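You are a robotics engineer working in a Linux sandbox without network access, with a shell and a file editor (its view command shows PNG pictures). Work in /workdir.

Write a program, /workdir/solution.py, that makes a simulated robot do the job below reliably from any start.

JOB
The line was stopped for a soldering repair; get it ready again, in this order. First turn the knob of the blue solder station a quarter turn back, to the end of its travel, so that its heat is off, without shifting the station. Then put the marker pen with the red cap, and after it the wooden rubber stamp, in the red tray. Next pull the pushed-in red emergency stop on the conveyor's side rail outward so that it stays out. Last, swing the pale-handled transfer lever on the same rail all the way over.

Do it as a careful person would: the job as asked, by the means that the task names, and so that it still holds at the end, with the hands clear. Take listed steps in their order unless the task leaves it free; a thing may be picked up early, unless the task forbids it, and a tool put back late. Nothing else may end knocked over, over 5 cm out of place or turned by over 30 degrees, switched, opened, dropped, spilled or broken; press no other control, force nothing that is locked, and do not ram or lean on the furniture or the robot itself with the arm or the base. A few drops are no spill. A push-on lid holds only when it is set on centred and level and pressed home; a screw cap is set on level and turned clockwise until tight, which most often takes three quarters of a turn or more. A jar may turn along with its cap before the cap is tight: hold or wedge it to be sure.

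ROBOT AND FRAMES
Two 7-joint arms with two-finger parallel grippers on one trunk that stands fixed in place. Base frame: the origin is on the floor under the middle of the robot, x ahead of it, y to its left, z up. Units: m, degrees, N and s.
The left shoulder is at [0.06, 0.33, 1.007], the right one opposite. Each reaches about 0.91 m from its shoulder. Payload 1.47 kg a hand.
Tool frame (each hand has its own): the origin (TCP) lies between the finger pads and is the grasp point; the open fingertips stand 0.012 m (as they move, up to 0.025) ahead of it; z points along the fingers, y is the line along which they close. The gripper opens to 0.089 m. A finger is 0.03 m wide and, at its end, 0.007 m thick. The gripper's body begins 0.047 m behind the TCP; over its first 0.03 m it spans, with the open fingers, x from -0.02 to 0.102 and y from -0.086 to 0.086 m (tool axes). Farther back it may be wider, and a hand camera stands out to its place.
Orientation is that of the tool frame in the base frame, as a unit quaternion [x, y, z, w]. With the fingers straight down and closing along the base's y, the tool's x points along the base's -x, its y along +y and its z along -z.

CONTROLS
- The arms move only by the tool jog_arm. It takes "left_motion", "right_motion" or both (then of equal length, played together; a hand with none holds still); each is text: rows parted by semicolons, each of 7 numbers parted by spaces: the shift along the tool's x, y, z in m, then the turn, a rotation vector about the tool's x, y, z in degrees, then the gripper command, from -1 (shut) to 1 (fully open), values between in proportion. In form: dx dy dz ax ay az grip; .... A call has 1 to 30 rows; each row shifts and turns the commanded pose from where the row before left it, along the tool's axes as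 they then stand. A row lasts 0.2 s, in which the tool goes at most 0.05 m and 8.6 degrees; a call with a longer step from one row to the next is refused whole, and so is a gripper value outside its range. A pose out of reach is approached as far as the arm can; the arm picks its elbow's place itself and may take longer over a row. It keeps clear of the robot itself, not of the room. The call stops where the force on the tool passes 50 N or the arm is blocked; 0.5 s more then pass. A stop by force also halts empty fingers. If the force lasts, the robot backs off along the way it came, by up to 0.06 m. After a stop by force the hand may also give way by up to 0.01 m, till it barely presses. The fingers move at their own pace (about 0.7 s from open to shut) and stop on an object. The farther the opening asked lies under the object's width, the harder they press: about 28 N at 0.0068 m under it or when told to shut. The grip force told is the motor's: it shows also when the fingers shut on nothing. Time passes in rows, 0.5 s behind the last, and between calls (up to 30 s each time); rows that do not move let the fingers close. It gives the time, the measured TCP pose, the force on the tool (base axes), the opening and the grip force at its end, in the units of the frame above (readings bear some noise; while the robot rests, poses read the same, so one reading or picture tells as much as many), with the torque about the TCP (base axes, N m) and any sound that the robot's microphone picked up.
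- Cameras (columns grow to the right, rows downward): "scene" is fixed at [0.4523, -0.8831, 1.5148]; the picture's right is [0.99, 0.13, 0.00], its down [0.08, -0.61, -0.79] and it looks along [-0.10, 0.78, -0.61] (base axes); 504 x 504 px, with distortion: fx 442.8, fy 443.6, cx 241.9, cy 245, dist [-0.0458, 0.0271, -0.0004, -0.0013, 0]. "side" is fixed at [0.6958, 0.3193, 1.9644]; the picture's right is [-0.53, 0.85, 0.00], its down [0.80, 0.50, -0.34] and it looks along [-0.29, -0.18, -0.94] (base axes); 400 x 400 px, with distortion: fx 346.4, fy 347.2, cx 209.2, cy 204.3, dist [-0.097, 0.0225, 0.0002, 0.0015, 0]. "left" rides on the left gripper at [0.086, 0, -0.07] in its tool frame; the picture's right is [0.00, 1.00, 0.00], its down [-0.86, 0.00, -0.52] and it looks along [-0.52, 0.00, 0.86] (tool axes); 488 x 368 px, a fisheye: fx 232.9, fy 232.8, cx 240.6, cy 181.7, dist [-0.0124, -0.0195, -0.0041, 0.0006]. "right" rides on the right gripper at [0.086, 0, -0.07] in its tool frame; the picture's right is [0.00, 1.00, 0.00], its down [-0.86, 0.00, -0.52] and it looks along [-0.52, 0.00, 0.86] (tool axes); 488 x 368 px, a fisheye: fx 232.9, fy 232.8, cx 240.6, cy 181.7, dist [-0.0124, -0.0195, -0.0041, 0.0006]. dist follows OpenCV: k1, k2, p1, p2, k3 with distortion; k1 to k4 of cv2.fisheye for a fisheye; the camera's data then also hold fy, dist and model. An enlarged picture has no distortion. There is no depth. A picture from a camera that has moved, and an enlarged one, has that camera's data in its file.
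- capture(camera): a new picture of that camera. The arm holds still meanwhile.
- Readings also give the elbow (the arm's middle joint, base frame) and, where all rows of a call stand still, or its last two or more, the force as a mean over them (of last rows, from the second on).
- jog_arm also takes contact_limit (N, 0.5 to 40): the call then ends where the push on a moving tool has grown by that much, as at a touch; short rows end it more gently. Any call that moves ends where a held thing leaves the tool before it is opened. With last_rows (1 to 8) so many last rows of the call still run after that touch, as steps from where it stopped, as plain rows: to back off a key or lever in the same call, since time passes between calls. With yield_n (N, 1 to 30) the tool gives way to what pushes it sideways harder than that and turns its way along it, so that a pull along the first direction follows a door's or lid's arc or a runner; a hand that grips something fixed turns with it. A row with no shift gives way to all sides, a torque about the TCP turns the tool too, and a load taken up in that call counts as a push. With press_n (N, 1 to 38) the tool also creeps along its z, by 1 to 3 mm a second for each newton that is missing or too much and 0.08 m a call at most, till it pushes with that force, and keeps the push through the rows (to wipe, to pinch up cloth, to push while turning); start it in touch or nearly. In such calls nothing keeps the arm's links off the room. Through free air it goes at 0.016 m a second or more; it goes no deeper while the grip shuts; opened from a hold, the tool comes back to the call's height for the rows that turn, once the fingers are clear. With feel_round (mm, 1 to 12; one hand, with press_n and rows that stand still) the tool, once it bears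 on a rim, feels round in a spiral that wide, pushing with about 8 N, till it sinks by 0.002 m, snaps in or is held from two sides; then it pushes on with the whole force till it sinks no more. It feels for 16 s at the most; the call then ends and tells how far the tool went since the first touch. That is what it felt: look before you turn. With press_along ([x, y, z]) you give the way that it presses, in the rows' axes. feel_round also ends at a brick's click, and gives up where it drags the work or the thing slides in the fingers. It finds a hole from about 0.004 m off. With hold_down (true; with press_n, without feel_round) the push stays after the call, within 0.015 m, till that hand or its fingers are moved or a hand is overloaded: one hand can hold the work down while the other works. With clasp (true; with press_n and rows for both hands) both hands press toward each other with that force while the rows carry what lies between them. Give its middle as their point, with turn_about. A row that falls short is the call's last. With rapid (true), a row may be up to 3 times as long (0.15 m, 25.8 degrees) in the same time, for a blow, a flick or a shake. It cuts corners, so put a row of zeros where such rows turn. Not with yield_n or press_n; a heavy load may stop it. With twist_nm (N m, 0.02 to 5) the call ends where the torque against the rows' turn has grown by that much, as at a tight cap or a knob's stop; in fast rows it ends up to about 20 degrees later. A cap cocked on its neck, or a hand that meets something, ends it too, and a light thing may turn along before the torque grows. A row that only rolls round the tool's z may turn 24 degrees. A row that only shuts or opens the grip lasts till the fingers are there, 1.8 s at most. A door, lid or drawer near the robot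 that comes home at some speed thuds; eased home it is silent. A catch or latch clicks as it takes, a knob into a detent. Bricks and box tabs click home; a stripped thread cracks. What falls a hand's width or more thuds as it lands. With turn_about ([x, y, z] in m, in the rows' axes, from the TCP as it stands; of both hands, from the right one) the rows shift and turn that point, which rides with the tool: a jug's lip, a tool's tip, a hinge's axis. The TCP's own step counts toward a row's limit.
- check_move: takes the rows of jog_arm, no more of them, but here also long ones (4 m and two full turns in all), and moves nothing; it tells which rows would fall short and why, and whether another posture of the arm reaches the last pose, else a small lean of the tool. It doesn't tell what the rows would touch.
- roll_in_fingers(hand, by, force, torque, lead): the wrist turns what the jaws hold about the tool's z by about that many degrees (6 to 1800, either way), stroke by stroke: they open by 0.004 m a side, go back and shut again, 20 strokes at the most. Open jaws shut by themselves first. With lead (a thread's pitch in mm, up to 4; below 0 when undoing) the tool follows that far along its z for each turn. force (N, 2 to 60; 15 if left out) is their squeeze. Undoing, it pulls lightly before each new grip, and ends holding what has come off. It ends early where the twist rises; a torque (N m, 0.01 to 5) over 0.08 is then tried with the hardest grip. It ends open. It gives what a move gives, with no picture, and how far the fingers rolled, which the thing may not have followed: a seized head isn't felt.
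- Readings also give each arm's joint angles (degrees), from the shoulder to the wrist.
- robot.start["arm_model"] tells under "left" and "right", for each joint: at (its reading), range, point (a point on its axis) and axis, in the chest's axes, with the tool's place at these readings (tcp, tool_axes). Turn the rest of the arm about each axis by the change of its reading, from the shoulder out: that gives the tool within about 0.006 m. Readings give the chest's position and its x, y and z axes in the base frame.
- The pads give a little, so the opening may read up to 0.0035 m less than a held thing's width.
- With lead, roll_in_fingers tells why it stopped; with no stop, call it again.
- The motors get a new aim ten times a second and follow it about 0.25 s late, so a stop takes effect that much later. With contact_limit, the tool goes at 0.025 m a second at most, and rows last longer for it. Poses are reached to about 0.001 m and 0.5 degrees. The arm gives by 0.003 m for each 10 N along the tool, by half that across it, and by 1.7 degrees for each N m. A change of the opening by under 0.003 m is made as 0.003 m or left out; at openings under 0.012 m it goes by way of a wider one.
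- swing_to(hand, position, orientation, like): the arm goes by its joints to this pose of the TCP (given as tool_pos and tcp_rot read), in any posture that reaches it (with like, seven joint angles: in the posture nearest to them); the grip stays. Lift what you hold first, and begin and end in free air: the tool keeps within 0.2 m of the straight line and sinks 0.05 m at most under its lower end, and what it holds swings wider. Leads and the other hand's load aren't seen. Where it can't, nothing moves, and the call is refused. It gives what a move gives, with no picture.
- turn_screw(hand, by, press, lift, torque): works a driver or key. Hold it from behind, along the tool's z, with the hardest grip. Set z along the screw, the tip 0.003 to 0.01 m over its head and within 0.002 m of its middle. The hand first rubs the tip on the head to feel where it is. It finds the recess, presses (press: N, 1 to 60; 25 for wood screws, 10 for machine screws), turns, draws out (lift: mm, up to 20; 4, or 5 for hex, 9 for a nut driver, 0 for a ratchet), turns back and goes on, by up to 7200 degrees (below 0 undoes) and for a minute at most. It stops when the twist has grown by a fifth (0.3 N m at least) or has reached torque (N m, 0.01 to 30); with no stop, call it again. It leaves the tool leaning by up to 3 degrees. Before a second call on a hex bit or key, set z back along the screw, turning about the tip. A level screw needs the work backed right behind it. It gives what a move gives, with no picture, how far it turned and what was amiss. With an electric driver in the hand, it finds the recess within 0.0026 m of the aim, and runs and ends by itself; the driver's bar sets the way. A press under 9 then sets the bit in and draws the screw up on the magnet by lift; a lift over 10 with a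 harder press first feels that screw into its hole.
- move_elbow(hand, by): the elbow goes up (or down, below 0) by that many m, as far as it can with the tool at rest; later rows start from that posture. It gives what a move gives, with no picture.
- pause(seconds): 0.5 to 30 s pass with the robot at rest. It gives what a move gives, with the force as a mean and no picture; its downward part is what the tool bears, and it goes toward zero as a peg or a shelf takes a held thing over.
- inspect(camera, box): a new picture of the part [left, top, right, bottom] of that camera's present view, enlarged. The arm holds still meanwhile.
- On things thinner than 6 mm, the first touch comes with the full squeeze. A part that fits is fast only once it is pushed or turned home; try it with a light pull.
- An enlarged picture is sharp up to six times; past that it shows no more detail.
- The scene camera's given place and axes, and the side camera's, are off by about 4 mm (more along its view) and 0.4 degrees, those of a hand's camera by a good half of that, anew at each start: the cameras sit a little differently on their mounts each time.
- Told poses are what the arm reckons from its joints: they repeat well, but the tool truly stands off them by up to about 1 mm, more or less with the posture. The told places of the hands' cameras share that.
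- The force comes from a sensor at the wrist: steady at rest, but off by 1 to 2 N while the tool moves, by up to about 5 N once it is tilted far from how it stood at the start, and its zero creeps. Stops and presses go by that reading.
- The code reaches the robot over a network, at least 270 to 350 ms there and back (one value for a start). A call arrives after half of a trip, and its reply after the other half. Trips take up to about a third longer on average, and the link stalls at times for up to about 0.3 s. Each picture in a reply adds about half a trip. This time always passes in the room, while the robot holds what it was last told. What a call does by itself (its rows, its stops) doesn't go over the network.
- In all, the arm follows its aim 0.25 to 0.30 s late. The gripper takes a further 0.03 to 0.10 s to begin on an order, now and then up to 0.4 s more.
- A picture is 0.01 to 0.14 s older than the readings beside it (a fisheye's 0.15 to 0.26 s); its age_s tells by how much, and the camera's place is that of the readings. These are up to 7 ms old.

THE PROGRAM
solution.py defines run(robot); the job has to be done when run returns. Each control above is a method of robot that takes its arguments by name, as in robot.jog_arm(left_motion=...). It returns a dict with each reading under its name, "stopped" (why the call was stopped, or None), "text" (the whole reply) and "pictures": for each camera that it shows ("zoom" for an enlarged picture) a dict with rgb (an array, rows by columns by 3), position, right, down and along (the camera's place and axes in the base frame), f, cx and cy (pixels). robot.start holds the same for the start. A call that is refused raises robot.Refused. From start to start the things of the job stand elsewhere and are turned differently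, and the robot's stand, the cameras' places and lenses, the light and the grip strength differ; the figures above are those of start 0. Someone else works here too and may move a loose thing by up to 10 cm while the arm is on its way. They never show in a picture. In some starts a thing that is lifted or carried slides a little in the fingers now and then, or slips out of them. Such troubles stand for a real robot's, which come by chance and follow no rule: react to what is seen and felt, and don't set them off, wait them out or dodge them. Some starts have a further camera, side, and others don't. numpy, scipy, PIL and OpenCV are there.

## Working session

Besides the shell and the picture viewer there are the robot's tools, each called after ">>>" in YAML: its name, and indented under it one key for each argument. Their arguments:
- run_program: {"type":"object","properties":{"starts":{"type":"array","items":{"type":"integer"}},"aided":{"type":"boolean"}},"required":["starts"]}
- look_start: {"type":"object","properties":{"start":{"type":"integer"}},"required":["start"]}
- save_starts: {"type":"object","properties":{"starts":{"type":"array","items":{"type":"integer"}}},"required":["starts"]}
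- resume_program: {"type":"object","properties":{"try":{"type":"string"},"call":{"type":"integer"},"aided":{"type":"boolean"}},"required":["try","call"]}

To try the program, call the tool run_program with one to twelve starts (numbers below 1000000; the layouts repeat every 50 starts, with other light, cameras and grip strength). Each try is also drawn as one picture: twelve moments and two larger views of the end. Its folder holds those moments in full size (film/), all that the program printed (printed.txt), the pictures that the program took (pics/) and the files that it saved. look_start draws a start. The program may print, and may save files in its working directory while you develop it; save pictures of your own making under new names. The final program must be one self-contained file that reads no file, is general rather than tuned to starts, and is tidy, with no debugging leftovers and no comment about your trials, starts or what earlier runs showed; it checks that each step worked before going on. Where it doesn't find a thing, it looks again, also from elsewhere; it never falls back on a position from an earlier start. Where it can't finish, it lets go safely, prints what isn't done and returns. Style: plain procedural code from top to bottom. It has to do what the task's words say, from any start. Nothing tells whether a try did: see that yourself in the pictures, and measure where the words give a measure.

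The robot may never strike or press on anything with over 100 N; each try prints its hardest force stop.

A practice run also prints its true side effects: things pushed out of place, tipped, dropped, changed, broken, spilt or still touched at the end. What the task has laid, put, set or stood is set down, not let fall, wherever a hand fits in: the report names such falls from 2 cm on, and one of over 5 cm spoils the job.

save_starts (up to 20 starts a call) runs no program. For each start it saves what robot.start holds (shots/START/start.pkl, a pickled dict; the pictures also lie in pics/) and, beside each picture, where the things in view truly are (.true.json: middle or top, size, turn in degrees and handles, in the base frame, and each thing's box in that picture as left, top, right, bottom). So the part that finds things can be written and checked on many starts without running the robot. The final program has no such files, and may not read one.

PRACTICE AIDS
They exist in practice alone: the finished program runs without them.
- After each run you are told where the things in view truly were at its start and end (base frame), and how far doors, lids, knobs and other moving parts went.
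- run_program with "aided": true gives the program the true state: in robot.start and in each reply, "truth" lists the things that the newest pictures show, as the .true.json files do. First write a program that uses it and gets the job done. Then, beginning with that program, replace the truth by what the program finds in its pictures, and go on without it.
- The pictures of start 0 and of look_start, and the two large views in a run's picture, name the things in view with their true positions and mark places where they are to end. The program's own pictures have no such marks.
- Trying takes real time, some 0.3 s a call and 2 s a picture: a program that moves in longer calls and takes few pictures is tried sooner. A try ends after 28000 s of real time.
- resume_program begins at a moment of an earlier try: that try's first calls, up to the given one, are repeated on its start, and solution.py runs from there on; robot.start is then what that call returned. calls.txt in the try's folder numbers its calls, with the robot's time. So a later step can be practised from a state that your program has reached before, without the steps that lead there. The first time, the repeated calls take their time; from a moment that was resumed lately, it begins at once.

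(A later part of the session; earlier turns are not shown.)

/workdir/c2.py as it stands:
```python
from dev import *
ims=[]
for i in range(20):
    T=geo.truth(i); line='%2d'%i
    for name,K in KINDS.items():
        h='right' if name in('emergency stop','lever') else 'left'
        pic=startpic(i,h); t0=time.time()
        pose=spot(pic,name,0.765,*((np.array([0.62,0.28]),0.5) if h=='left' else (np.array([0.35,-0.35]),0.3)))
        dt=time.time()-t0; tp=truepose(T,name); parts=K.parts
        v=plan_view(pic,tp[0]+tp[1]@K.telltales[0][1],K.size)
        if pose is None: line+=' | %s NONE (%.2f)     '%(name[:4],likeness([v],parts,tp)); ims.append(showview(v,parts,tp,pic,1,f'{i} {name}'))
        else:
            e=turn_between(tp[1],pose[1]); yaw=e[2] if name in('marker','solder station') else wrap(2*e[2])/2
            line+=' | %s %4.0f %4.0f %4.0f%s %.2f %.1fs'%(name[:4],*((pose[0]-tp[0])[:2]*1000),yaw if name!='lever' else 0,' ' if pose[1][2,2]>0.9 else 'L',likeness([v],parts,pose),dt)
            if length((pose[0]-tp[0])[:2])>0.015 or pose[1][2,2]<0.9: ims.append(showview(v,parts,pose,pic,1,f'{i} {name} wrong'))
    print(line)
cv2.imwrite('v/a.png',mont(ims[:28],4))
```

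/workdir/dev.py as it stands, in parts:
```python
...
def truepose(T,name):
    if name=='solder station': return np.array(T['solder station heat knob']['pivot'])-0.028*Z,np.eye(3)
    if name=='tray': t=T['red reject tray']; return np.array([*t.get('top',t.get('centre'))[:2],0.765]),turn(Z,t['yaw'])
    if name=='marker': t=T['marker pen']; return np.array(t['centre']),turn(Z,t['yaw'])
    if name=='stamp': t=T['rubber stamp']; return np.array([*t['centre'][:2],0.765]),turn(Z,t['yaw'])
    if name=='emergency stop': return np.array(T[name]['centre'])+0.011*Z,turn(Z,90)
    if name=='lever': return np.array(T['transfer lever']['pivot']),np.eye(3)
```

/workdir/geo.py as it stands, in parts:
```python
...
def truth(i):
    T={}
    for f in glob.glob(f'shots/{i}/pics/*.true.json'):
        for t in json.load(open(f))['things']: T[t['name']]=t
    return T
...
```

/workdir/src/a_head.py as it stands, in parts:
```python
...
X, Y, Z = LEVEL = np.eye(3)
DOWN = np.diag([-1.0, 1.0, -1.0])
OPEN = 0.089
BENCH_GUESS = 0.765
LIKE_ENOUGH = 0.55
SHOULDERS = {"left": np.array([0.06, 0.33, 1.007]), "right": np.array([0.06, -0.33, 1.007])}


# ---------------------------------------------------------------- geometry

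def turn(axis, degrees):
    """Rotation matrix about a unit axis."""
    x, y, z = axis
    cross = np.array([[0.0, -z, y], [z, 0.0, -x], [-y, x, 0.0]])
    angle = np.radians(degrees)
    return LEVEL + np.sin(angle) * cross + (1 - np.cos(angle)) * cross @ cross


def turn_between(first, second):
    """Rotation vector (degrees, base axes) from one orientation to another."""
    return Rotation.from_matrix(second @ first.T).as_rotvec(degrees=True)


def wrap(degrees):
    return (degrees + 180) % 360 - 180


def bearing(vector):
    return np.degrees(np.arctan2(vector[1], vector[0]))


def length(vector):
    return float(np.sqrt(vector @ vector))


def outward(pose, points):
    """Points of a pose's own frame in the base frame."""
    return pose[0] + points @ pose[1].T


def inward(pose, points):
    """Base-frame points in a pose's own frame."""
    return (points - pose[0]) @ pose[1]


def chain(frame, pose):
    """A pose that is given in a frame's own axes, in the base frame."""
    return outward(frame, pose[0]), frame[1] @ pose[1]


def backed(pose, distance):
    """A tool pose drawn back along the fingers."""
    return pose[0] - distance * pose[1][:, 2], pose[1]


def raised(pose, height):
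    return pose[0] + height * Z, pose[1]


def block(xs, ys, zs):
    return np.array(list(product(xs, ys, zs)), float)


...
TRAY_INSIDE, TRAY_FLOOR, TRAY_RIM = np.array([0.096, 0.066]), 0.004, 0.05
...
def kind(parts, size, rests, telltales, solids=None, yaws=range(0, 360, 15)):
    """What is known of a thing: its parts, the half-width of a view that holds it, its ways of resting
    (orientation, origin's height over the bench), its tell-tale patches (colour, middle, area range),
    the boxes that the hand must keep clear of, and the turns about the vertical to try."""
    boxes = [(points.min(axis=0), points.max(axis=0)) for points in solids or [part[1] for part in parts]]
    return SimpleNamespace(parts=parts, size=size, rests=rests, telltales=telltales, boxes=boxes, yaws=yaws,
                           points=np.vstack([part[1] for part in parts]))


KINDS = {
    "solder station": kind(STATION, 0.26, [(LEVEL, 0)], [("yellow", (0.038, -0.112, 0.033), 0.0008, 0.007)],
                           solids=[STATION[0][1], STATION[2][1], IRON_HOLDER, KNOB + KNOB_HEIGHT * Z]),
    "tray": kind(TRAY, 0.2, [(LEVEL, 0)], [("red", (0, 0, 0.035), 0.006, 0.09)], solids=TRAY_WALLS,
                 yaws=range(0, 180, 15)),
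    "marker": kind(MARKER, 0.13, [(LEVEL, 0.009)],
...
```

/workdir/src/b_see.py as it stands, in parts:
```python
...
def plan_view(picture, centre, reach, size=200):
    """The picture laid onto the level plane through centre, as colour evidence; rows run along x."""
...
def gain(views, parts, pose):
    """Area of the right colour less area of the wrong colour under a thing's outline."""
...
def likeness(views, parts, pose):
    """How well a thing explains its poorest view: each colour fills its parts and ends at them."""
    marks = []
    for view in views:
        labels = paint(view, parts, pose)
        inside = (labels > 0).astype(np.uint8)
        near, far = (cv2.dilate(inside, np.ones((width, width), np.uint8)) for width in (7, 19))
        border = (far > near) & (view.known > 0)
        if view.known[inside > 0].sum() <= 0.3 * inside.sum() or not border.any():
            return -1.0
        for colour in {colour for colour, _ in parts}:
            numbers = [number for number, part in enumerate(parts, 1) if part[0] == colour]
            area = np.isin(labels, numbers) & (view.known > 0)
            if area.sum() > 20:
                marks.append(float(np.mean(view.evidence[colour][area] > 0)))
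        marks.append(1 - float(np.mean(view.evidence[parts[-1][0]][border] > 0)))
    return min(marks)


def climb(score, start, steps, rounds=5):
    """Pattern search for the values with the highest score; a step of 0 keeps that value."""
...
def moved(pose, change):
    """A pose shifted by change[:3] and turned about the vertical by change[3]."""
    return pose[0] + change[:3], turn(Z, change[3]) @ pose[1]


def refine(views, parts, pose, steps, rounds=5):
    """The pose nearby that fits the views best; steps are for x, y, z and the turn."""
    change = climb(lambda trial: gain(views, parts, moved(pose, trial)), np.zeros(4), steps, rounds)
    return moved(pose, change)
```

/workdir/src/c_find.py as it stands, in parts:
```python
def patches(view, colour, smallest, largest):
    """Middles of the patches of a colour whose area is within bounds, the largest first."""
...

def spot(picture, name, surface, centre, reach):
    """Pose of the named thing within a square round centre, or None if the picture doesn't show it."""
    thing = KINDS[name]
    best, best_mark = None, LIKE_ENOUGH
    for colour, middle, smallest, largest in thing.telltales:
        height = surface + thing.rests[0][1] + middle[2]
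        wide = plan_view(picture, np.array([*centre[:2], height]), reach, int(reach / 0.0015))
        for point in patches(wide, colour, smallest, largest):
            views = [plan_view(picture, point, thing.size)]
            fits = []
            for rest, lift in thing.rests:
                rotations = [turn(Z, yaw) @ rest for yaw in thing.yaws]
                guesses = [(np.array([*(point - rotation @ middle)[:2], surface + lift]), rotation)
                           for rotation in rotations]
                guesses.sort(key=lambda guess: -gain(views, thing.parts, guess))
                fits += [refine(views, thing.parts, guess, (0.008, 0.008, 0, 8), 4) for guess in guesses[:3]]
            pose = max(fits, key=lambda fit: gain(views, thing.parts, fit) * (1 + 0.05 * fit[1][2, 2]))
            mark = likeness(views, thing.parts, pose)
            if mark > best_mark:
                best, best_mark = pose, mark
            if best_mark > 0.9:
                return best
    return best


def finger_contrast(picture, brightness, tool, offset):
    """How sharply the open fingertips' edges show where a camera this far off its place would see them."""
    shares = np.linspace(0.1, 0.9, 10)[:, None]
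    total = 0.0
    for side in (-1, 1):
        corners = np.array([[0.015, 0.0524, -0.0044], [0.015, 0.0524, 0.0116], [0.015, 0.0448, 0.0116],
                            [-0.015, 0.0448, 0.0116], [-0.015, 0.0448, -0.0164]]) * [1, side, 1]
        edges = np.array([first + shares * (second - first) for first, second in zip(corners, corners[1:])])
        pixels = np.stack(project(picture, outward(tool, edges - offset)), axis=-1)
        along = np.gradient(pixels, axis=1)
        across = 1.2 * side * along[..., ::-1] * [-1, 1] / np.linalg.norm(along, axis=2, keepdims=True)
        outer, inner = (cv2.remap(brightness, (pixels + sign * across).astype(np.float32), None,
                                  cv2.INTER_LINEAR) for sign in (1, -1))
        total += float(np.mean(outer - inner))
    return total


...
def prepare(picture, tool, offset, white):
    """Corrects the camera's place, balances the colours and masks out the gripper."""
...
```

```bash
cd /workdir && python - <<'E'
s=open('/workdir/src/a_head.py').read()
s=s.replace("DOWN = np.diag([-1.0, 1.0, -1.0])\n","")
s=s.replace('''def wrap(degrees):''','''def facing(heading, pitch=0):
    """Tool orientation with the camera toward heading and the fingers down, tipped that way by pitch."""
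    return turn(Z, heading) @ turn(Y, -pitch) @ turn(X, 180)


def wrap(degrees):''')
s=s.replace('''def backed(pose''','''def relative(frame, pose):
    """A base-frame pose in a frame's own axes."""
    return inward(frame, pose[0]), frame[1].T @ pose[1]


def backed(pose''')
s=s.replace('''    boxes = [(points.min(axis=0), points.max(axis=0)) for points in solids or [part[1] for part in parts]]
    return SimpleNamespace(parts=parts, size=size, rests=rests, telltales=telltales, boxes=boxes, yaws=yaws,
                           points=np.vstack([part[1] for part in parts]))
''','''    outlines = [points for _, points in parts]
    return SimpleNamespace(parts=parts, size=size, rests=rests, telltales=telltales, yaws=yaws,
                           points=np.vstack(outlines),
                           lows=np.array([points.min(axis=0) for points in solids or outlines]),
                           highs=np.array([points.max(axis=0) for points in solids or outlines]))
''')
s+='''ON_BENCH = ("solder station", "tray", "marker", "stamp")
# For the things to be carried: their width at the grip, their long axis and the points to take them by.
HANDLES = {"marker": (0.017, X, [0 * X, 0.02 * X, -0.02 * X]), "stamp": (0.031, Z, [0.059 * Z])}
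'''
open('/workdir/src/a_head.py','w').write(s)

s=open('/workdir/src/b_see.py').read()
s=s.replace("<= 0.3 * inside.sum()","<= 0.5 * inside.sum()")
s=s.replace('''    change = climb(lambda trial: gain(views, parts, moved(pose, trial)), np.zeros(4), steps, rounds)
''','''    reluctance = np.array([1e-3, 1e-3, 1e-3, 1e-6])
    change = climb(lambda trial: gain(views, parts, moved(pose, trial)) - reluctance @ np.abs(trial),
                   np.zeros(4), steps, rounds)
''')
open('/workdir/src/b_see.py','w').write(s)

s=open('/workdir/src/c_find.py').read()
a=s.index('def spot'); b=s.index('def finger_contrast')
s=s[:a]+'''def spot(picture, name, surface, expected, reach):
    """Pose of the named thing within reach of the expected one, or None if the picture doesn't show it."""
    thing = KINDS[name]

    def merit(pose):
        return gain(views, thing.parts, pose) * (1 + 0.025 * np.trace(pose[1].T @ expected[1]))

    best, best_mark = None, LIKE_ENOUGH
    for colour, middle, smallest, largest in thing.telltales:
        height = surface + thing.rests[0][1] + middle[2]
        wide = plan_view(picture, np.array([*expected[0][:2], height]), reach, int(reach / 0.0015))
        for point in patches(wide, colour, smallest, largest):
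            views = [plan_view(picture, point, thing.size)]
            fits = []
            for rest, lift in thing.rests:
                rotations = [turn(Z, yaw) @ rest for yaw in thing.yaws]
                guesses = [(np.array([*(point - rotation @ middle)[:2], surface + lift]), rotation)
                           for rotation in rotations]
                fits += [refine(views, thing.parts, guess, (0.008, 0.008, 0, 8))
                         for guess in sorted(guesses, key=merit)[-3:]]
            pose = max(fits, key=merit)
            mark = likeness(views, thing.parts, pose)
            if mark > best_mark:
                best, best_mark = pose, mark
            if best_mark > 0.9:
                return best
    return best


def views_of(pictures, name, pose):
    thing = KINDS[name]
    return [plan_view(picture, outward(pose, np.array(thing.telltales[0][1])), thing.size) for picture in pictures]


def confirm(pictures, name, pose, steps=(0.003, 0.003, 0, 2)):
    """The thing's pose refined from where it is believed to be, or None if it isn't seen there."""
    views, parts = views_of(pictures, name, pose), KINDS[name].parts
    fit = refine(views, parts, pose, steps)
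    stayed = length(fit[0] - pose[0]) < 0.02 and length(turn_between(pose[1], fit[1])) < 20
    return fit if stayed and likeness(views, parts, fit) > LIKE_ENOUGH else None


'''+s[b:]
open('/workdir/src/c_find.py','w').write(s)
E
cat > src/d_plan.py <<'E'


# ---------------------------------------------------------------- planning the left hand's work

def wrist_of(tool):
    """Where the left arm's wrist joint is for a tool pose: behind the hand, set off toward the shoulder."""
    behind, along = backed(tool, 0.246)[0], tool[1][:, 2]
    across = SHOULDERS["left"] - behind
    across -= along * (across @ along)
    return behind + 0.076 * across / length(across)


def wound(hand, tool):
    """Bearing of the arm, and how far the hand is turned from having its camera on the far side."""
    arm = bearing(backed(tool, 0.246)[0] - SHOULDERS[hand])
    return arm, wrap(bearing(tool[1][:, 0]) - arm)


def strain(tool):
    """Cost of a tool pose: it grows as the left arm nears its full stretch, its fold or its wrist's stop."""
    span, twist = length(wrist_of(tool) - SHOULDERS["left"]), abs(wound("left", tool)[1])
    if not 0.16 < span < 0.642 or twist > 150:
        return np.inf
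    return max(0, span - 0.615) / 0.008 + max(0, 0.22 - span) / 0.03 + (twist / 130) ** 4


def finger_points(opening):
    """Outline of the fingers and their knuckles in the tool frame."""
    half = opening / 2
    tip = np.sqrt(0.055 ** 2 - (half - 0.009) ** 2) - 0.03
    corners = np.array([(half, tip), (half + 0.007, tip), (half + 0.013, tip - 0.02), (half + 0.014, tip - 0.04),
                        (half + 0.018, tip - 0.048), (0.054 + 0.72 * half, -0.045), (0.056, -0.085)])
    outline = np.vstack([np.linspace(first, second, 2 + int(length(second - first) / 0.008))
                         for first, second in zip(corners, corners[1:])])
    return np.array([(x, side * y, z) for x in (-0.015, 0, 0.015) for side in (-1, 1) for y, z in outline])


HAND_BODY = np.vstack([block((-0.02, 0.02), np.linspace(-0.05, 0.05, 9), (-0.043, -0.07)),
                       block((-0.038, 0, 0.038), (-0.05, 0, 0.05), (-0.1, -0.13, -0.16, -0.19)),
                       block((-0.056,), (-0.02, 0, 0.02), (-0.078, -0.1, -0.12)),
                       block((0.04, 0.06, 0.08, 0.092, 0.104), (-0.02, 0, 0.02), (-0.06,)),
                       block((0.116,), (-0.02, 0, 0.02), (-0.07, -0.085, -0.1))])


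def arm_points(tool, fingers):
    """Points on the hand and on the underside of the forearm."""
    forearm = np.linspace(wrist_of(tool), SHOULDERS["left"], 12)[:6] - 0.06 * Z
    return np.vstack([outward(tool, fingers), outward(tool, HAND_BODY), forearm])


def distances(points, name, pose):
    """How far each point is from a thing."""
    local = inward(pose, points)[:, None]
    gaps = np.maximum(np.maximum(KINDS[name].lows - local, local - KINDS[name].highs), 0)
    return np.sqrt((gaps * gaps).sum(axis=2).min(axis=1))


def clearance(rig, points, apart_from=None):
    """Least distance of the points from the things on the bench."""
    return min(distances(points, name, rig.things[name]).min() for name in ON_BENCH if name != apart_from)


def crowding(gap, wanted):
    """Cost of leaving a smaller gap than wanted."""
    return np.inf if gap < 0.003 else 4 * max(0, 1 - gap / wanted) ** 2


def hand_crowding(rig, name, tool, fingers):
    """Cost of how near other things come to the hand on its way to or from a pose."""
    points = np.vstack([arm_points(backed(tool, distance), fingers) for distance in (0, 0.025, 0.05)])
    return crowding(clearance(rig, points, name), 0.018)


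def in_tray(rig, points):
    return bool(np.all(np.abs(inward(rig.things["tray"], points)[..., :2]) < TRAY_INSIDE + 0.005))


def surface_under(rig, point):
    return rig.bench + (TRAY_FLOOR if "tray" in rig.things and in_tray(rig, point) else 0)


def grips(rig, name):
    """Ways of taking a thing where it lies: (cost, tool pose in the thing's own frame)."""
    pose, (width, axis, points) = rig.things[name], HANDLES[name]
    axis = pose[1] @ axis
    headings = bearing(pose[1][:, 0]) + np.arange(0, 360, 30) if axis[2] > 0.9 else bearing(axis) + np.array([0, 180])
    closed, spread = finger_points(width), finger_points(width + 0.024)
    present = wound("left", rig.aim["left"])[1]
    options = []
    for point, heading, pitch in product(points, headings, (0, 10, -10, 20, -20, 28, -28, 36)):
        rotation, middle = facing(heading, pitch), outward(pose, point)
        sunk = surface_under(rig, middle) + 0.0015 - middle[2] - (closed @ rotation[2]).min()
        tool = backed((middle, rotation), max(0.005, sunk / -rotation[2, 2]))
        cost = (max(strain(tool), strain(backed(tool, 0.13))) + (pitch / 28) ** 2 + abs(point[0]) / 0.015
                + abs(wound("left", tool)[1] - present) / 150)
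        if cost < np.inf:
            options.append((cost + hand_crowding(rig, name, tool, spread), relative(pose, tool)))
    return [option for option in options if option[0] < np.inf]


def berths(rig, name):
    """Places for a thing in the tray, resting as it did on the bench: (cost, the thing's pose)."""
    tray, pose, points = rig.things["tray"], rig.things[name], KINDS[name].points
    square = bearing(tray[1][:, 0]) - bearing(pose[1][:, 0])
    floor = outward(tray, block(np.linspace(-0.06, 0.06, 13), np.linspace(-0.036, 0.036, 9), [0.01]))
    to_walls = distances(floor, "tray", tray)
    options = []
    for yaw in (0, 20, 40, 140, 160, 180, 200, 220, 320, 340) if name == "marker" else range(0, 360, 30):
        rotation = turn(Z, square + yaw) @ pose[1]
        turned = points @ rotation.T
        anchor = np.array([*(turned.min(axis=0) + turned.max(axis=0))[:2] / 2, turned[:, 2].min()])
        for place in block((-0.05, -0.03, -0.015, 0, 0.015, 0.03, 0.05), np.linspace(-0.036, 0.036, 7), [TRAY_FLOOR]):
            origin = outward(tray, place) - anchor
            if not in_tray(rig, origin + turned):
                continue
            cost = crowding(clearance(rig, origin + turned, name), 0.028) + (place[1] / 0.045) ** 4
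            if name == "marker":
                room = np.minimum(to_walls, distances(floor, name, (origin, rotation))).max()
                options += [(cost + crowding(room - 0.018, 0.028) + (roll / 22) ** 2,
                             (origin, rotation @ turn(X, roll))) for roll in (0, 10, -10, 20, -20, 30, -30)]
            else:
                options.append((cost, (origin, rotation)))
    return [option for option in options if option[0] < np.inf]


def plan(rig, name, ways):
    """The best of the ways to hold a thing, with the tool pose that sets it in the tray; None if there is none."""
    fingers = finger_points(HANDLES[name][0] + 0.013)
    floor = rig.bench + TRAY_FLOOR + 0.0005
    places = sorted(berths(rig, name), key=lambda option: option[0])
    best, least = None, np.inf
    for grip_cost, grip in sorted(ways, key=lambda option: option[0]):
        taken = wound("left", chain(rig.things[name], grip))[1]
        for place_cost, berth in places:
            cost = grip_cost + place_cost
            if cost >= least:
                break
            tool = chain(berth, grip)
            drop = max(0, floor - tool[0][2] - (fingers @ tool[1][2]).min())
            tool = raised(tool, drop)
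            cost += strain(raised(tool, 0.09)) + drop / 0.008 + abs(wound("left", tool)[1] - taken) / 250
            if cost < least:
                cost += hand_crowding(rig, name, tool, fingers)
            if cost < least:
                best, least = (grip, tool), cost
    return best
E
cat > src/e_move.py <<'E'


# ---------------------------------------------------------------- moving

def require(condition, trouble):
    if not condition:
        raise RuntimeError(trouble)


def pose_of(rig, hand):
    rotation = Rotation.from_quat(rig.readings[hand + "_tcp_rot"]).as_matrix()
    return np.array(rig.readings[hand + "_tool_pos"]), rotation


def force_on(rig, hand):
    return np.array(rig.readings[hand + "_ft_force"])


def holds(rig, hand, width):
    return abs(rig.readings[hand + "_gripper_width"] - width) < 0.005


def settle(rig, hand, reply, goal):
    """Takes in a move's readings and tells whether the hand got to its goal."""
    rig.readings.update(reply)
    actual = pose_of(rig, hand)
    arrived = (not reply["stopped"] and length(turn_between(goal[1], actual[1])) < 3
               and length(goal[0] - actual[0]) < 0.0025 + 0.0004 * length(force_on(rig, hand)))
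    rig.aim[hand] = goal if arrived else actual
    return arrived


def glide(start, goal, step=0.04, spin=0.0):
    """Poses from start to goal, easing in and out, with that much of the turn made about the vertical."""
    tilt = turn_between(turn(Z, spin) @ start[1], goal[1])
    rows = max(length(goal[0] - start[0]) / step, (abs(spin) + length(tilt)) / 8)
    times = np.linspace(0, 1, int(1.5 * rows) + 2)[1:]
    return [(start[0] + share * (goal[0] - start[0]),
             Rotation.from_rotvec(share * tilt, degrees=True).as_matrix() @ turn(Z, share * spin) @ start[1])
            for share in times * times * (3 - 2 * times)]


def follow(rig, hand, poses, **limits):
    """Moves a hand through the poses; tells whether it got to the last one."""
    grip = 2 * rig.opening[hand] / OPEN - 1
    for index in range(0, len(poses), 30):
        stretch, rows = poses[index:index + 30], []
        for first, second in zip([rig.aim[hand], *stretch], stretch):
            shift, rotation = relative(first, second)
            rows.append(" ".join(f"{value:.6f}" for value in (*shift, *turn_between(LEVEL, rotation), grip)))
        reply = rig.robot.jog_arm(**{hand + "_motion": ";".join(rows)}, **limits)
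        if not settle(rig, hand, reply, stretch[-1]):
            return False
    return True


def go(rig, hand, goal, step=0.04, **limits):
    return follow(rig, hand, glide(rig.aim[hand], goal, step), **limits)


def reach(rig, hand, goal):
    """A move through free air that has to arrive."""
    require(go(rig, hand, goal) or go(rig, hand, goal, contact_limit=8), f"the {hand} arm can't get where it should")


def set_fingers(rig, hand, opening):
    rig.opening[hand] = opening
    follow(rig, hand, [rig.aim[hand]] * 2)


def swing(rig, hand, goal, posture=None):
    """Takes a hand to a pose high over the work, by default with the elbow up."""
    arm, twist = wound(hand, goal)
    posture = posture or [-arm if hand == "left" else arm, -10, 0, 120, 0, 85, -twist]
    reply = rig.robot.swing_to(hand=hand, position=goal[0].tolist(), like=[float(angle) for angle in posture],
                               orientation=Rotation.from_matrix(goal[1]).as_quat().tolist())
    if not settle(rig, hand, reply, goal):
        reach(rig, hand, goal)


def travel(rig, goal):
    """Takes the left hand and its load up, across and down, high enough to clear what is on the bench."""
    start, fingers, load = rig.aim["left"], finger_points(rig.opening["left"]), None
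    if rig.load:
        load = rig.load.name
        fingers = np.vstack([fingers, inward(rig.load.grip, KINDS[load].points)])
    if length((goal[0] - start[0])[:2]) < 0.02 and length(turn_between(start[1], goal[1])) < 10:
        return go(rig, "left", goal)
    spin = sum(wound("left", goal)) - sum(wound("left", start))
    tallest = max(outward(rig.things[name], KINDS[name].points)[:, 2].max()
                  for name in ("tray", *HANDLES) if name != load)
    for height in tallest + np.arange(0.02, 0.14, 0.015):
        first, last = (raised(pose, max(0, height - outward(pose, fingers)[:, 2].min())) for pose in (start, goal))
        across = glide(first, last, 0.035, spin)
        if all(clearance(rig, arm_points(pose, fingers), load) > 0.018 for pose in across):
            break
    return follow(rig, "left", glide(start, first, 0.03) + across + glide(last, goal, 0.03))


# ---------------------------------------------------------------- looking

def look(rig, hand, box=None):
    """A new picture from a hand's camera, or an enlarged one of that part of its view."""
    if box:
        picture = rig.robot.inspect(camera=hand, box=box)["pictures"]["zoom"]
    else:
        picture = rig.robot.capture(camera=hand)["pictures"][hand]
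    return prepare(picture, pose_of(rig, hand), *rig.cameras[hand])


def survey(rig, hand, picture):
    """Notes where the picture shows the things of that hand's work; gives the names of those seen."""
    seen = []
    for name in KINDS:
        if (name in ON_BENCH) != (hand == "left") or (rig.load and name == rig.load.name):
            continue
        expected = rig.things.get(name, (SHOULDERS[hand] + WORK_AHEAD[hand] * X, LEVEL))
        surface = surface_under(rig, expected[0]) if name in HANDLES else rig.bench
        pose = spot(picture, name, surface, expected, 0.55 if hand == "left" else 0.35)
        if pose is not None:
            rig.things[name] = pose
            seen.append(name)
    return seen


def vantage(rig, hand, number):
    """One of a hand's high poses from which to look over its part of the room."""
    arm, distance, heading, pitch = VANTAGES[hand][number]
    position = SHOULDERS[hand] + distance * turn(Z, arm) @ X
    return np.array([*position[:2], rig.bench + 0.26]), facing(heading, pitch)


def find(rig, hand, name):
    """Looks for a thing from where the hand is and then from elsewhere; gives the picture that shows it."""
    for number in range(len(VANTAGES[hand]) + 1):
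        if number:
            lifted = raised(rig.aim[hand], max(0, rig.bench + 0.2 - rig.aim[hand][0][2]))
            reach(rig, hand, backed(rig.aim[hand], lifted[0][2] - rig.aim[hand][0][2]))
            swing(rig, hand, vantage(rig, hand, number - 1))
        picture = look(rig, hand)
        if name in survey(rig, hand, picture):
            return picture
    raise RuntimeError(f"the {name} is nowhere to be seen")
E
python - <<'E'
s=open('/workdir/src/a_head.py').read()
s=s.replace('''np.array([0.06, -0.33, 1.007])}
''','''np.array([0.06, -0.33, 1.007])}
WORK_AHEAD = {"left": 0.5, "right": 0.25}
# Where each hand looks from: the arm's bearing and reach, the camera's heading and the tool's pitch.
VANTAGES = {"left": [(-12, 0.6, -12, 20), (-38, 0.55, -38, 15), (15, 0.55, 15, 15), (-15, 0.42, -15, 0)],
            "right": [(-35, 0.33, -90, 0), (0, 0.36, 0, 0), (-20, 0.36, -90, 20)]}
''')
open('/workdir/src/a_head.py','w').write(s)
s=open('/workdir/dev.py').read()
s=s.replace("[a-c]_","[a-e]_"); open('/workdir/dev.py','w').write(s)
s=open('/workdir/c2.py').read()
s=s.replace("*((np.array([0.62,0.28]),0.5) if h=='left' else (np.array([0.35,-0.35]),0.3)))","(SHOULDERS[h]+WORK_AHEAD[h]*X,LEVEL),0.55 if h=='left' else 0.35)"); open('/workdir/c2.py','w').write(s)
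E
cat > p1.py <<'E'
# planner check on the saved layouts, with random displacements
from dev import *
import sys
rng=np.random.default_rng(int(sys.argv[1])); D=float(sys.argv[2])
def desc(tool): 
    a,t=wound('left',tool); return 'tilt %2.0f j %4.0f span %.3f'%(np.degrees(np.arccos(-tool[1][2,2])),t,length(wrist_of(tool)-SHOULDERS['left']))
for i in range(20):
    T=geo.truth(i); rig=SimpleNamespace(bench=0.765,things={n:truepose(T,n) for n in ON_BENCH},load=None,opening={'left':0.03})
    rig.aim={'left':vantage(rig,'left',0)}
    if D:
        for k in range(100):
            n=rng.choice(['tray','tray','marker','stamp']); old=rig.things[n]
            rig.things[n]=moved(old,np.r_[(turn(Z,rng.uniform(0,360))@X)*rng.uniform(0.05,D),rng.uniform(-40,40)])
            if clearance(rig,outward(rig.things[n],KINDS[n].points),n)>0.02 and length((rig.things[n][0]-SHOULDERS['left'])[:2])<0.84: break
            rig.things[n]=old
    line='%2d r %.2f'%(i,length((rig.things['tray'][0]-SHOULDERS['left'])[:2]))
    for name in HANDLES:
        t=time.time(); r=plan(rig,name,grips(rig,name)); dt=time.time()-t
        if r is None: line+=' | %s NONE'%name; continue
        grip,tool=r; g=chain(rig.things[name],grip); new=chain(tool,relative(grip,(np.zeros(3),LEVEL))); rel=relative(rig.things['tray'],new)
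        f=finger_points(HANDLES[name][0]+0.013)
        gap=min(clearance(rig,arm_points(backed(tool,b),f),name) for b in (0,.025,.05))
        path=glide(raised(g,.09),raised(tool,.09),.035,sum(wound('left',tool))-sum(wound('left',g))); sp=[length(wrist_of(p)-SHOULDERS['left']) for p in path]
        line+=' | %s > %s at %3.0f %3.0f z%2.0f yaw %4.0f gap %2.0f/%2.0f path %.2f-%.3f %.1fs'%(desc(g),desc(tool),*(rel[0]*1000-[0,0,13 if name=='marker' else 2]),bearing(rel[1][:,0]),gap*1000,1000*clearance(rig,outward(new,KINDS[name].points),name),min(sp),max(sp),dt)
        rig.things[name]=new; rig.aim['left']=backed(tool,0.13)
    print(line)
E
python c2.py | grep -c NONE; python p1.py 0 0
```

```text
6
 0 r 0.75 | tilt 10 j  -12 span 0.448 > tilt 22 j  -86 span 0.611 at   0 -24 z 6 yaw    0 gap  9/28 path 0.47-0.617 0.5s | tilt 20 j  -20 span 0.317 > tilt 20 j  -35 span 0.581 at -30  24 z 0 yaw    0 gap 14/22 path 0.34-0.593 0.2s
 1 r 0.73 | tilt 10 j   16 span 0.282 > tilt 10 j  -10 span 0.599 at  15   0 z 0 yaw  140 gap 19/17 path 0.31-0.609 0.1s | tilt 20 j   16 span 0.359 > tilt 20 j  -37 span 0.603 at -30 -24 z 0 yaw  -30 gap 14/13 path 0.38-0.615 0.2s
 2 r 0.80 | tilt 20 j  -30 span 0.214 > tilt 20 j   12 span 0.624 at  30   0 z 0 yaw  -40 gap 14/10 path 0.23-0.630 0.8s | tilt 36 j   37 span 0.272 > tilt 36 j   20 span 0.613 at -30 -12 z 0 yaw  150 gap 17/20 path 0.28-0.617 0.3s
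 3 r 0.68 | tilt  0 j   31 span 0.325 > tilt  0 j  -13 span 0.601 at  -0   0 z 0 yaw -160 gap 20/30 path 0.35-0.613 0.1s | tilt  0 j   74 span 0.429 > tilt  0 j   52 span 0.584 at -50  36 z 0 yaw  180 gap 14/15 path 0.45-0.601 0.2s
 4 r 0.63 | tilt 10 j    9 span 0.357 > tilt 10 j    2 span 0.598 at  -0 -12 z 0 yaw -160 gap 19/23 path 0.38-0.611 0.1s | tilt  0 j   13 span 0.508 > tilt  0 j   67 span 0.519 at -50  24 z 0 yaw    0 gap 14/15 path 0.52-0.539 0.1s
 5 r 0.65 | tilt  0 j   16 span 0.358 > tilt  0 j   16 span 0.578 at   0  -0 z 0 yaw -160 gap 20/30 path 0.38-0.590 0.1s | tilt  0 j    2 span 0.449 > tilt  0 j   83 span 0.535 at  50 -36 z 0 yaw   -0 gap 14/15 path 0.47-0.554 0.2s
 6 r 0.77 | tilt 20 j   14 span 0.183 > tilt 20 j   14 span 0.608 at   0   0 z 0 yaw  -20 gap 14/30 path 0.20-0.614 0.2s | tilt 20 j    6 span 0.571 > tilt 20 j   40 span 0.601 at  50  24 z 0 yaw  150 gap  9/10 path 0.58-0.613 0.1s
 7 r 0.60 | tilt 10 j   27 span 0.365 > tilt 10 j  -18 span 0.561 at   1 -12 z 0 yaw   20 gap 19/24 path 0.39-0.576 0.1s | tilt  0 j    4 span 0.426 > tilt  0 j  -45 span 0.498 at -50  12 z 0 yaw   30 gap 21/11 path 0.45-0.519 0.1s
 8 r 0.62 | tilt 10 j  -16 span 0.402 > tilt 10 j   29 span 0.580 at  -1  12 z 0 yaw  160 gap 19/24 path 0.42-0.593 0.1s | tilt  0 j   -5 span 0.525 > tilt  0 j  -35 span 0.553 at -30 -24 z 0 yaw  150 gap 24/13 path 0.54-0.571 0.1s
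 9 r 0.63 | tilt 10 j  -13 span 0.378 > tilt 10 j  -45 span 0.574 at   0 -12 z 0 yaw   20 gap 19/24 path 0.40-0.587 0.1s | tilt  0 j   14 span 0.420 > tilt  0 j   16 span 0.562 at -50  24 z 0 yaw -180 gap 14/15 path 0.45-0.580 0.1s
10 r 0.57 | tilt 10 j  -75 span 0.357 > tilt 10 j  -64 span 0.502 at   0 -12 z 0 yaw   20 gap 19/23 path 0.38-0.517 0.1s | tilt 20 j  -37 span 0.618 > tilt 20 j   -4 span 0.438 at -50  24 z 0 yaw   -0 gap 13/15 path 0.45-0.625 0.1s
11 r 0.66 | tilt  0 j   51 span 0.362 > tilt  0 j   54 span 0.586 at  -1  -0 z 0 yaw -160 gap 21/30 path 0.38-0.598 0.1s | tilt  0 j   70 span 0.512 > tilt  0 j  -55 span 0.536 at -50  24 z 0 yaw -150 gap 14/10 path 0.53-0.555 0.2s
12 r 0.77 | tilt 20 j   29 span 0.320 > tilt 20 j   -2 span 0.596 at  15   0 z 0 yaw   40 gap 13/17 path 0.33-0.602 0.3s | tilt 36 j   57 span 0.414 > tilt 36 j  -10 span 0.594 at -50  12 z 0 yaw -120 gap 13/17 path 0.42-0.598 0.2s
13 r 0.67 | tilt 10 j    3 span 0.251 > tilt 10 j    1 span 0.554 at  -0 -12 z 0 yaw -160 gap 19/24 path 0.28-0.564 0.1s | tilt 10 j   24 span 0.356 > tilt 10 j   79 span 0.593 at -15  36 z 0 yaw   -0 gap 16/15 path 0.38-0.609 0.2s
14 r 0.69 | tilt  0 j   85 span 0.336 > tilt  0 j   80 span 0.603 at   0 -12 z 0 yaw  -20 gap 14/24 path 0.36-0.615 0.1s | tilt 20 j    7 span 0.433 > tilt 20 j   13 span 0.564 at  30  24 z 0 yaw  -30 gap 22/13 path 0.45-0.576 0.2s
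15 r 0.69 | tilt 10 j  -65 span 0.246 > tilt 10 j  -34 span 0.584 at  -1 -12 z 0 yaw -160 gap 19/23 path 0.27-0.594 0.1s | tilt 10 j   -0 span 0.351 > tilt 10 j   12 span 0.573 at -30  24 z 0 yaw -150 gap 14/13 path 0.38-0.588 0.2s
16 r 0.78 | tilt 20 j -100 span 0.260 > tilt 22 j  -26 span 0.607 at   1 -12 z 2 yaw  -20 gap 19/23 path 0.28-0.612 0.4s | tilt 20 j    3 span 0.526 > tilt 20 j   -0 span 0.572 at  50  24 z 0 yaw    0 gap  9/15 path 0.54-0.583 0.1s
17 r 0.77 | tilt 28 j  -58 span 0.383 > tilt 28 j   49 span 0.609 at  16  -0 z 0 yaw  -40 gap  8/17 path 0.39-0.614 0.9s | tilt 28 j   50 span 0.249 > tilt 28 j   -4 span 0.603 at -50 -24 z 0 yaw    0 gap 12/15 path 0.27-0.610 0.2s
18 r 0.68 | tilt  0 j  -71 span 0.222 > tilt  0 j  -65 span 0.600 at   0   0 z 0 yaw   20 gap 20/30 path 0.25-0.612 0.1s | tilt  0 j   27 span 0.347 > tilt  0 j   10 span 0.586 at -50  24 z 0 yaw   30 gap 14/11 path 0.38-0.603 0.2s
19 r 0.74 | tilt 20 j  -39 span 0.363 > tilt 20 j   24 span 0.595 at  -0 -12 z 0 yaw  160 gap 20/24 path 0.38-0.602 0.2s | tilt 20 j  -29 span 0.378 > tilt 20 j  -25 span 0.603 at  30  24 z 0 yaw  150 gap 14/13 path 0.40-0.614 0.2s
```

```bash
cd /workdir && sed -i 's/return crowding(clearance(rig, points, name), 0.018)/return crowding(clearance(rig, points, name), 0.014)/; s/crowding(room - 0.018, 0.028)/crowding(room - 0.018, 0.034)/; s/(pitch \/ 28) \*\* 2 + abs/abs(pitch) \/ 30 + abs/' src/d_plan.py && python p1.py 0 0 && python p1.py 1 0.1 && python p1.py 2 0.1 | grep -E "NONE|r 0.8"; python p1.py 3 0.1 | grep -E "NONE|r 0.8"
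```

```text
 0 r 0.75 | tilt 10 j  -12 span 0.448 > tilt 22 j  -86 span 0.611 at   0 -24 z 6 yaw    0 gap  9/28 path 0.47-0.617 0.4s | tilt 20 j  -20 span 0.317 > tilt 20 j  -35 span 0.581 at -30  24 z 0 yaw    0 gap 14/22 path 0.34-0.593 0.2s
 1 r 0.73 | tilt 10 j   16 span 0.282 > tilt 10 j  -10 span 0.599 at  15   0 z 0 yaw  140 gap 19/17 path 0.31-0.609 0.1s | tilt 20 j   16 span 0.359 > tilt 20 j  -37 span 0.603 at -30 -24 z 0 yaw  -30 gap 14/13 path 0.38-0.615 0.2s
 2 r 0.80 | tilt 28 j  -34 span 0.188 > tilt 28 j   11 span 0.603 at  15   0 z 0 yaw  -40 gap  8/16 path 0.20-0.606 0.7s | tilt 28 j   -5 span 0.280 > tilt 28 j   -9 span 0.608 at  50  24 z 0 yaw  150 gap  9/12 path 0.30-0.615 0.2s
 3 r 0.68 | tilt  0 j   31 span 0.325 > tilt  0 j  -12 span 0.594 at  -0 -12 z 0 yaw -160 gap 14/24 path 0.35-0.606 0.1s | tilt  0 j  -16 span 0.429 > tilt  0 j  -37 span 0.577 at -50  24 z 0 yaw  180 gap 11/15 path 0.45-0.594 0.1s
 4 r 0.63 | tilt  0 j   11 span 0.309 > tilt  0 j    0 span 0.558 at  -0  12 z 0 yaw -160 gap 14/24 path 0.33-0.570 0.1s | tilt  0 j   13 span 0.508 > tilt  0 j   74 span 0.597 at  50 -24 z 0 yaw    0 gap 14/15 path 0.53-0.615 0.1s
 5 r 0.65 | tilt  0 j   16 span 0.358 > tilt  0 j   17 span 0.577 at   0  12 z 0 yaw -160 gap 14/24 path 0.38-0.589 0.1s | tilt  0 j    2 span 0.449 > tilt  0 j   84 span 0.533 at  50 -24 z 0 yaw   -0 gap 14/15 path 0.47-0.552 0.1s
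 6 r 0.77 | tilt 20 j   14 span 0.183 > tilt 20 j   -8 span 0.593 at  15  -0 z 0 yaw  -40 gap 13/17 path 0.20-0.600 0.1s | tilt 36 j    6 span 0.519 > tilt 36 j   -0 span 0.597 at -50 -12 z 0 yaw  120 gap 13/17 path 0.52-0.600 0.1s
 7 r 0.60 | tilt  0 j   30 span 0.323 > tilt  0 j  -20 span 0.516 at   1 -12 z 0 yaw   20 gap 14/24 path 0.35-0.530 0.1s | tilt  0 j  -26 span 0.426 > tilt  0 j   74 span 0.507 at -50  24 z 0 yaw  180 gap 12/15 path 0.45-0.527 0.1s
 8 r 0.62 | tilt  0 j  -18 span 0.355 > tilt  0 j   11 span 0.557 at  15   0 z 0 yaw  140 gap 23/17 path 0.37-0.570 0.1s | tilt  0 j   25 span 0.525 > tilt  0 j  -34 span 0.532 at -50 -12 z 0 yaw  120 gap 14/17 path 0.53-0.551 0.1s
 9 r 0.63 | tilt  0 j  -15 span 0.331 > tilt  0 j  -28 span 0.558 at  16   1 z 0 yaw   40 gap 23/17 path 0.36-0.571 0.1s | tilt  0 j  -46 span 0.420 > tilt  0 j   16 span 0.551 at -50  12 z 0 yaw -120 gap 14/17 path 0.44-0.569 0.1s
10 r 0.57 | tilt  0 j  -81 span 0.346 > tilt  0 j  -68 span 0.507 at   0  12 z 0 yaw   20 gap 14/24 path 0.37-0.521 0.1s | tilt 28 j  -39 span 0.594 > tilt 28 j    9 span 0.366 at  50 -24 z 0 yaw   -0 gap 12/15 path 0.38-0.596 0.1s
11 r 0.66 | tilt  0 j   51 span 0.362 > tilt  0 j   54 span 0.580 at  -1  12 z 0 yaw -160 gap 14/24 path 0.38-0.592 0.1s | tilt 20 j   12 span 0.428 > tilt 20 j   38 span 0.575 at  50 -24 z 0 yaw   -0 gap  9/15 path 0.45-0.587 0.2s
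12 r 0.77 | tilt 20 j   29 span 0.320 > tilt 20 j   -2 span 0.596 at  15   0 z 0 yaw   40 gap 13/17 path 0.33-0.602 0.2s | tilt 36 j   57 span 0.414 > tilt 36 j  -10 span 0.594 at -50  12 z 0 yaw -120 gap 13/17 path 0.42-0.598 0.2s
13 r 0.67 | tilt  0 j    2 span 0.297 > tilt  0 j    1 span 0.600 at  -0 -12 z 0 yaw -160 gap 14/24 path 0.32-0.611 0.1s | tilt 10 j   24 span 0.356 > tilt 10 j   79 span 0.593 at -15  36 z 0 yaw   -0 gap 16/15 path 0.38-0.609 0.1s
14 r 0.69 | tilt  0 j   85 span 0.336 > tilt  0 j   80 span 0.603 at   0 -12 z 0 yaw  -20 gap 14/24 path 0.36-0.615 0.1s | tilt 20 j    7 span 0.433 > tilt 20 j   13 span 0.564 at  30  24 z 0 yaw  -30 gap 22/13 path 0.45-0.576 0.2s
15 r 0.69 | tilt  0 j  -58 span 0.269 > tilt  0 j  -71 span 0.602 at   0  12 z 0 yaw  160 gap 14/23 path 0.30-0.614 0.1s | tilt 28 j  -39 span 0.298 > tilt 28 j  -58 span 0.594 at -50 -24 z 0 yaw -180 gap  9/15 path 0.32-0.604 0.2s
16 r 0.78 | tilt 28 j -106 span 0.268 > tilt 28 j  -25 span 0.593 at   1  12 z 0 yaw  -20 gap 16/24 path 0.29-0.596 0.4s | tilt 36 j    3 span 0.474 > tilt 36 j   -4 span 0.602 at -30 -24 z 0 yaw    0 gap  8/11 path 0.48-0.605 0.2s
17 r 0.77 | tilt 28 j  -58 span 0.383 > tilt 28 j   49 span 0.609 at  16  -0 z 0 yaw  -40 gap  8/17 path 0.39-0.614 0.6s | tilt 28 j   50 span 0.249 > tilt 28 j   -4 span 0.603 at -50 -24 z 0 yaw    0 gap 12/15 path 0.27-0.610 0.2s
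18 r 0.68 | tilt  0 j  -71 span 0.222 > tilt  0 j  -65 span 0.588 at   0  12 z 0 yaw   20 gap 14/23 path 0.25-0.600 0.1s | tilt 10 j   -4 span 0.302 > tilt 10 j  -29 span 0.586 at  30 -24 z 0 yaw   30 gap 12/13 path 0.33-0.601 0.2s
19 r 0.74 | tilt 20 j  -39 span 0.363 > tilt 20 j   24 span 0.595 at  -0 -12 z 0 yaw  160 gap 20/24 path 0.38-0.602 0.2s | tilt 20 j  -29 span 0.378 > tilt 20 j  -25 span 0.603 at  30  24 z 0 yaw  150 gap 14/13 path 0.40-0.614 0.2s
 0 r 0.81 | tilt 28 j  -17 span 0.286 > tilt 28 j  -20 span 0.609 at  15   0 z 0 yaw   40 gap  8/17 path 0.30-0.612 0.9s | tilt 36 j  -24 span 0.267 > tilt 36 j    9 span 0.608 at -50  24 z 0 yaw   -0 gap 11/15 path 0.28-0.611 0.2s
 1 r 0.73 | tilt 10 j   35 span 0.252 > tilt 10 j  -10 span 0.599 at  15   0 z 0 yaw  140 gap 19/17 path 0.28-0.609 0.1s | tilt 20 j   16 span 0.359 > tilt 20 j  -37 span 0.603 at -30 -24 z 0 yaw  -30 gap 14/13 path 0.38-0.615 0.2s
 2 r 0.76 | tilt 20 j  -30 span 0.214 > tilt 20 j   36 span 0.605 at  15  -0 z 0 yaw  -40 gap 13/17 path 0.23-0.612 0.4s | tilt 28 j   -5 span 0.280 > tilt 28 j  -27 span 0.591 at -50 -12 z 0 yaw  120 gap 12/17 path 0.30-0.599 0.2s
 3 r 0.71 | tilt 10 j   35 span 0.286 > tilt 10 j   24 span 0.578 at -16  -1 z 0 yaw -140 gap 19/17 path 0.31-0.588 0.1s | tilt  0 j   14 span 0.429 > tilt  0 j   40 span 0.598 at -50  24 z 0 yaw -150 gap 12/12 path 0.45-0.616 0.1s
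 4 r 0.53 | tilt  0 j   11 span 0.309 > tilt  0 j   -2 span 0.451 at  -0  12 z 0 yaw  160 gap 14/24 path 0.33-0.467 0.1s | tilt  0 j   13 span 0.508 > tilt  0 j  -67 span 0.422 at -50 -24 z 0 yaw  180 gap 14/15 path 0.45-0.526 0.1s
 5 r 0.62 | tilt  0 j   16 span 0.358 > tilt  0 j   32 span 0.544 at  -0 -12 z 0 yaw -160 gap 14/23 path 0.38-0.557 0.1s | tilt  0 j  -58 span 0.449 > tilt  0 j -106 span 0.584 at -30  24 z 0 yaw -150 gap 14/13 path 0.48-0.602 0.1s
 6 r 0.75 | tilt 10 j   12 span 0.225 > tilt 14 j  -12 span 0.603 at  15  -0 z 2 yaw  -40 gap 19/17 path 0.25-0.612 0.1s | tilt 28 j    6 span 0.543 > tilt 28 j   -7 span 0.602 at -50 -12 z 0 yaw  120 gap 13/17 path 0.55-0.609 0.1s
 7 r 0.60 | tilt  0 j   10 span 0.250 > tilt  0 j  -20 span 0.516 at   1 -12 z 0 yaw   20 gap 14/24 path 0.28-0.530 0.1s | tilt  0 j  -26 span 0.426 > tilt  0 j   74 span 0.507 at -50  24 z 0 yaw  180 gap 12/15 path 0.45-0.527 0.1s
 8 r 0.62 | tilt  0 j  -32 span 0.392 > tilt  0 j   11 span 0.557 at  15   0 z 0 yaw  140 gap 23/17 path 0.40-0.570 0.1s | tilt  0 j   25 span 0.525 > tilt  0 j  -34 span 0.532 at -50 -12 z 0 yaw  120 gap 14/17 path 0.53-0.551 0.1s
 9 r 0.63 | tilt  0 j  -15 span 0.331 > tilt  0 j  -28 span 0.558 at  16   1 z 0 yaw   40 gap 23/17 path 0.36-0.571 0.1s | tilt  0 j  -15 span 0.464 > tilt  0 j   16 span 0.562 at -50  24 z 0 yaw -180 gap 14/15 path 0.49-0.580 0.1s
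10 r 0.57 | tilt  0 j  -81 span 0.346 > tilt  0 j  -68 span 0.507 at   0  12 z 0 yaw   20 gap 14/24 path 0.37-0.521 0.1s | tilt 20 j  -28 span 0.588 > tilt 20 j    8 span 0.394 at  50 -24 z 0 yaw   -0 gap 13/15 path 0.41-0.592 0.1s
11 r 0.66 | tilt  0 j  -80 span 0.328 > tilt  0 j   13 span 0.581 at   0  12 z 0 yaw  -20 gap 14/24 path 0.35-0.593 0.1s | tilt  0 j   10 span 0.512 > tilt  0 j   39 span 0.564 at -50 -24 z 0 yaw   -0 gap 11/15 path 0.53-0.582 0.1s
12 r 0.73 | tilt 10 j   26 span 0.358 > tilt 10 j   16 span 0.598 at  15  -0 z 0 yaw   40 gap 19/16 path 0.37-0.608 0.1s | tilt 28 j   18 span 0.399 > tilt 28 j  -26 span 0.596 at -50  12 z 0 yaw -120 gap 20/17 path 0.41-0.604 0.2s
13 r 0.71 | tilt 10 j    3 span 0.251 > tilt 10 j   22 span 0.596 at  -0 -12 z 0 yaw -160 gap 19/24 path 0.28-0.606 0.1s | tilt  0 j   22 span 0.398 > tilt  0 j   89 span 0.592 at  50 -36 z 0 yaw   -0 gap 14/ 6 path 0.42-0.609 0.2s
14 r 0.69 | tilt  0 j   85 span 0.336 > tilt  0 j   80 span 0.603 at   0 -12 z 0 yaw  -20 gap 14/24 path 0.36-0.615 0.1s | tilt 20 j  -30 span 0.417 > tilt 20 j   13 span 0.564 at  30  24 z 0 yaw  -30 gap 22/13 path 0.44-0.576 0.2s
15 r 0.69 | tilt  0 j  -58 span 0.269 > tilt  0 j  -71 span 0.602 at   0  12 z 0 yaw  160 gap 14/23 path 0.30-0.614 0.1s | tilt 20 j   29 span 0.367 > tilt 20 j   45 span 0.602 at -50 -24 z 0 yaw -180 gap 13/15 path 0.39-0.614 0.2s
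16 r 0.78 | tilt 28 j -106 span 0.268 > tilt 28 j  -25 span 0.593 at   1  12 z 0 yaw  -20 gap 16/24 path 0.29-0.596 0.4s | tilt 36 j   20 span 0.417 > tilt 36 j   -4 span 0.602 at -30 -24 z 0 yaw    0 gap  8/11 path 0.43-0.605 0.2s
17 r 0.77 | tilt 28 j  126 span 0.478 > tilt 28 j   52 span 0.608 at -16   0 z 0 yaw  140 gap  8/17 path 0.49-0.613 0.3s | tilt 20 j   46 span 0.270 > tilt 20 j  -12 span 0.597 at  50  24 z 0 yaw    0 gap 13/15 path 0.30-0.608 0.2s
18 r 0.68 | tilt  0 j  -71 span 0.222 > tilt  0 j  -65 span 0.588 at   0  12 z 0 yaw   20 gap 14/23 path 0.25-0.600 0.1s | tilt 10 j    3 span 0.316 > tilt 10 j  -29 span 0.586 at  30 -24 z 0 yaw   30 gap 12/13 path 0.34-0.601 0.2s
19 r 0.81 | tilt 28 j  -42 span 0.339 > tilt 28 j   35 span 0.627 at -15   0 z 0 yaw  140 gap  8/17 path 0.35-0.631 1.1s | tilt 36 j    8 span 0.319 > tilt 36 j    6 span 0.611 at  50  12 z 0 yaw  120 gap 11/17 path 0.33-0.614 0.2s
 2 r 0.80 | tilt 28 j  -34 span 0.188 > tilt 28 j   11 span 0.603 at  15   0 z 0 yaw  -40 gap  8/16 path 0.20-0.606 0.8s | tilt 28 j  -12 span 0.247 > tilt 28 j   -9 span 0.608 at  50  24 z 0 yaw  150 gap  9/12 path 0.27-0.615 0.2s
17 r 0.81 | tilt 28 j  -58 span 0.383 > tilt 28 j  -26 span 0.615 at  15  -0 z 0 yaw -140 gap  8/17 path 0.39-0.618 0.7s | tilt 36 j  -73 span 0.263 > tilt 36 j    3 span 0.613 at -50  12 z 0 yaw   60 gap 11/17 path 0.28-0.616 0.2s
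 2 r 0.81 | tilt 28 j  -34 span 0.188 > tilt 28 j    6 span 0.607 at  15   0 z 0 yaw  -40 gap  8/16 path 0.20-0.610 0.8s | tilt 28 j   -5 span 0.280 > tilt 28 j  -14 span 0.611 at  50  24 z 0 yaw  150 gap  9/12 path 0.30-0.618 0.2s
16 r 0.84 | tilt 36 j -111 span 0.280 > tilt 36 j   11 span 0.611 at  15  12 z 0 yaw  -20 gap 10/15 path 0.29-0.610 1.2s | tilt 36 j    3 span 0.474 > tilt 36 j   -5 span 0.617 at  -0 -24 z 0 yaw  -30 gap  6/11 path 0.48-0.620 0.2s
```

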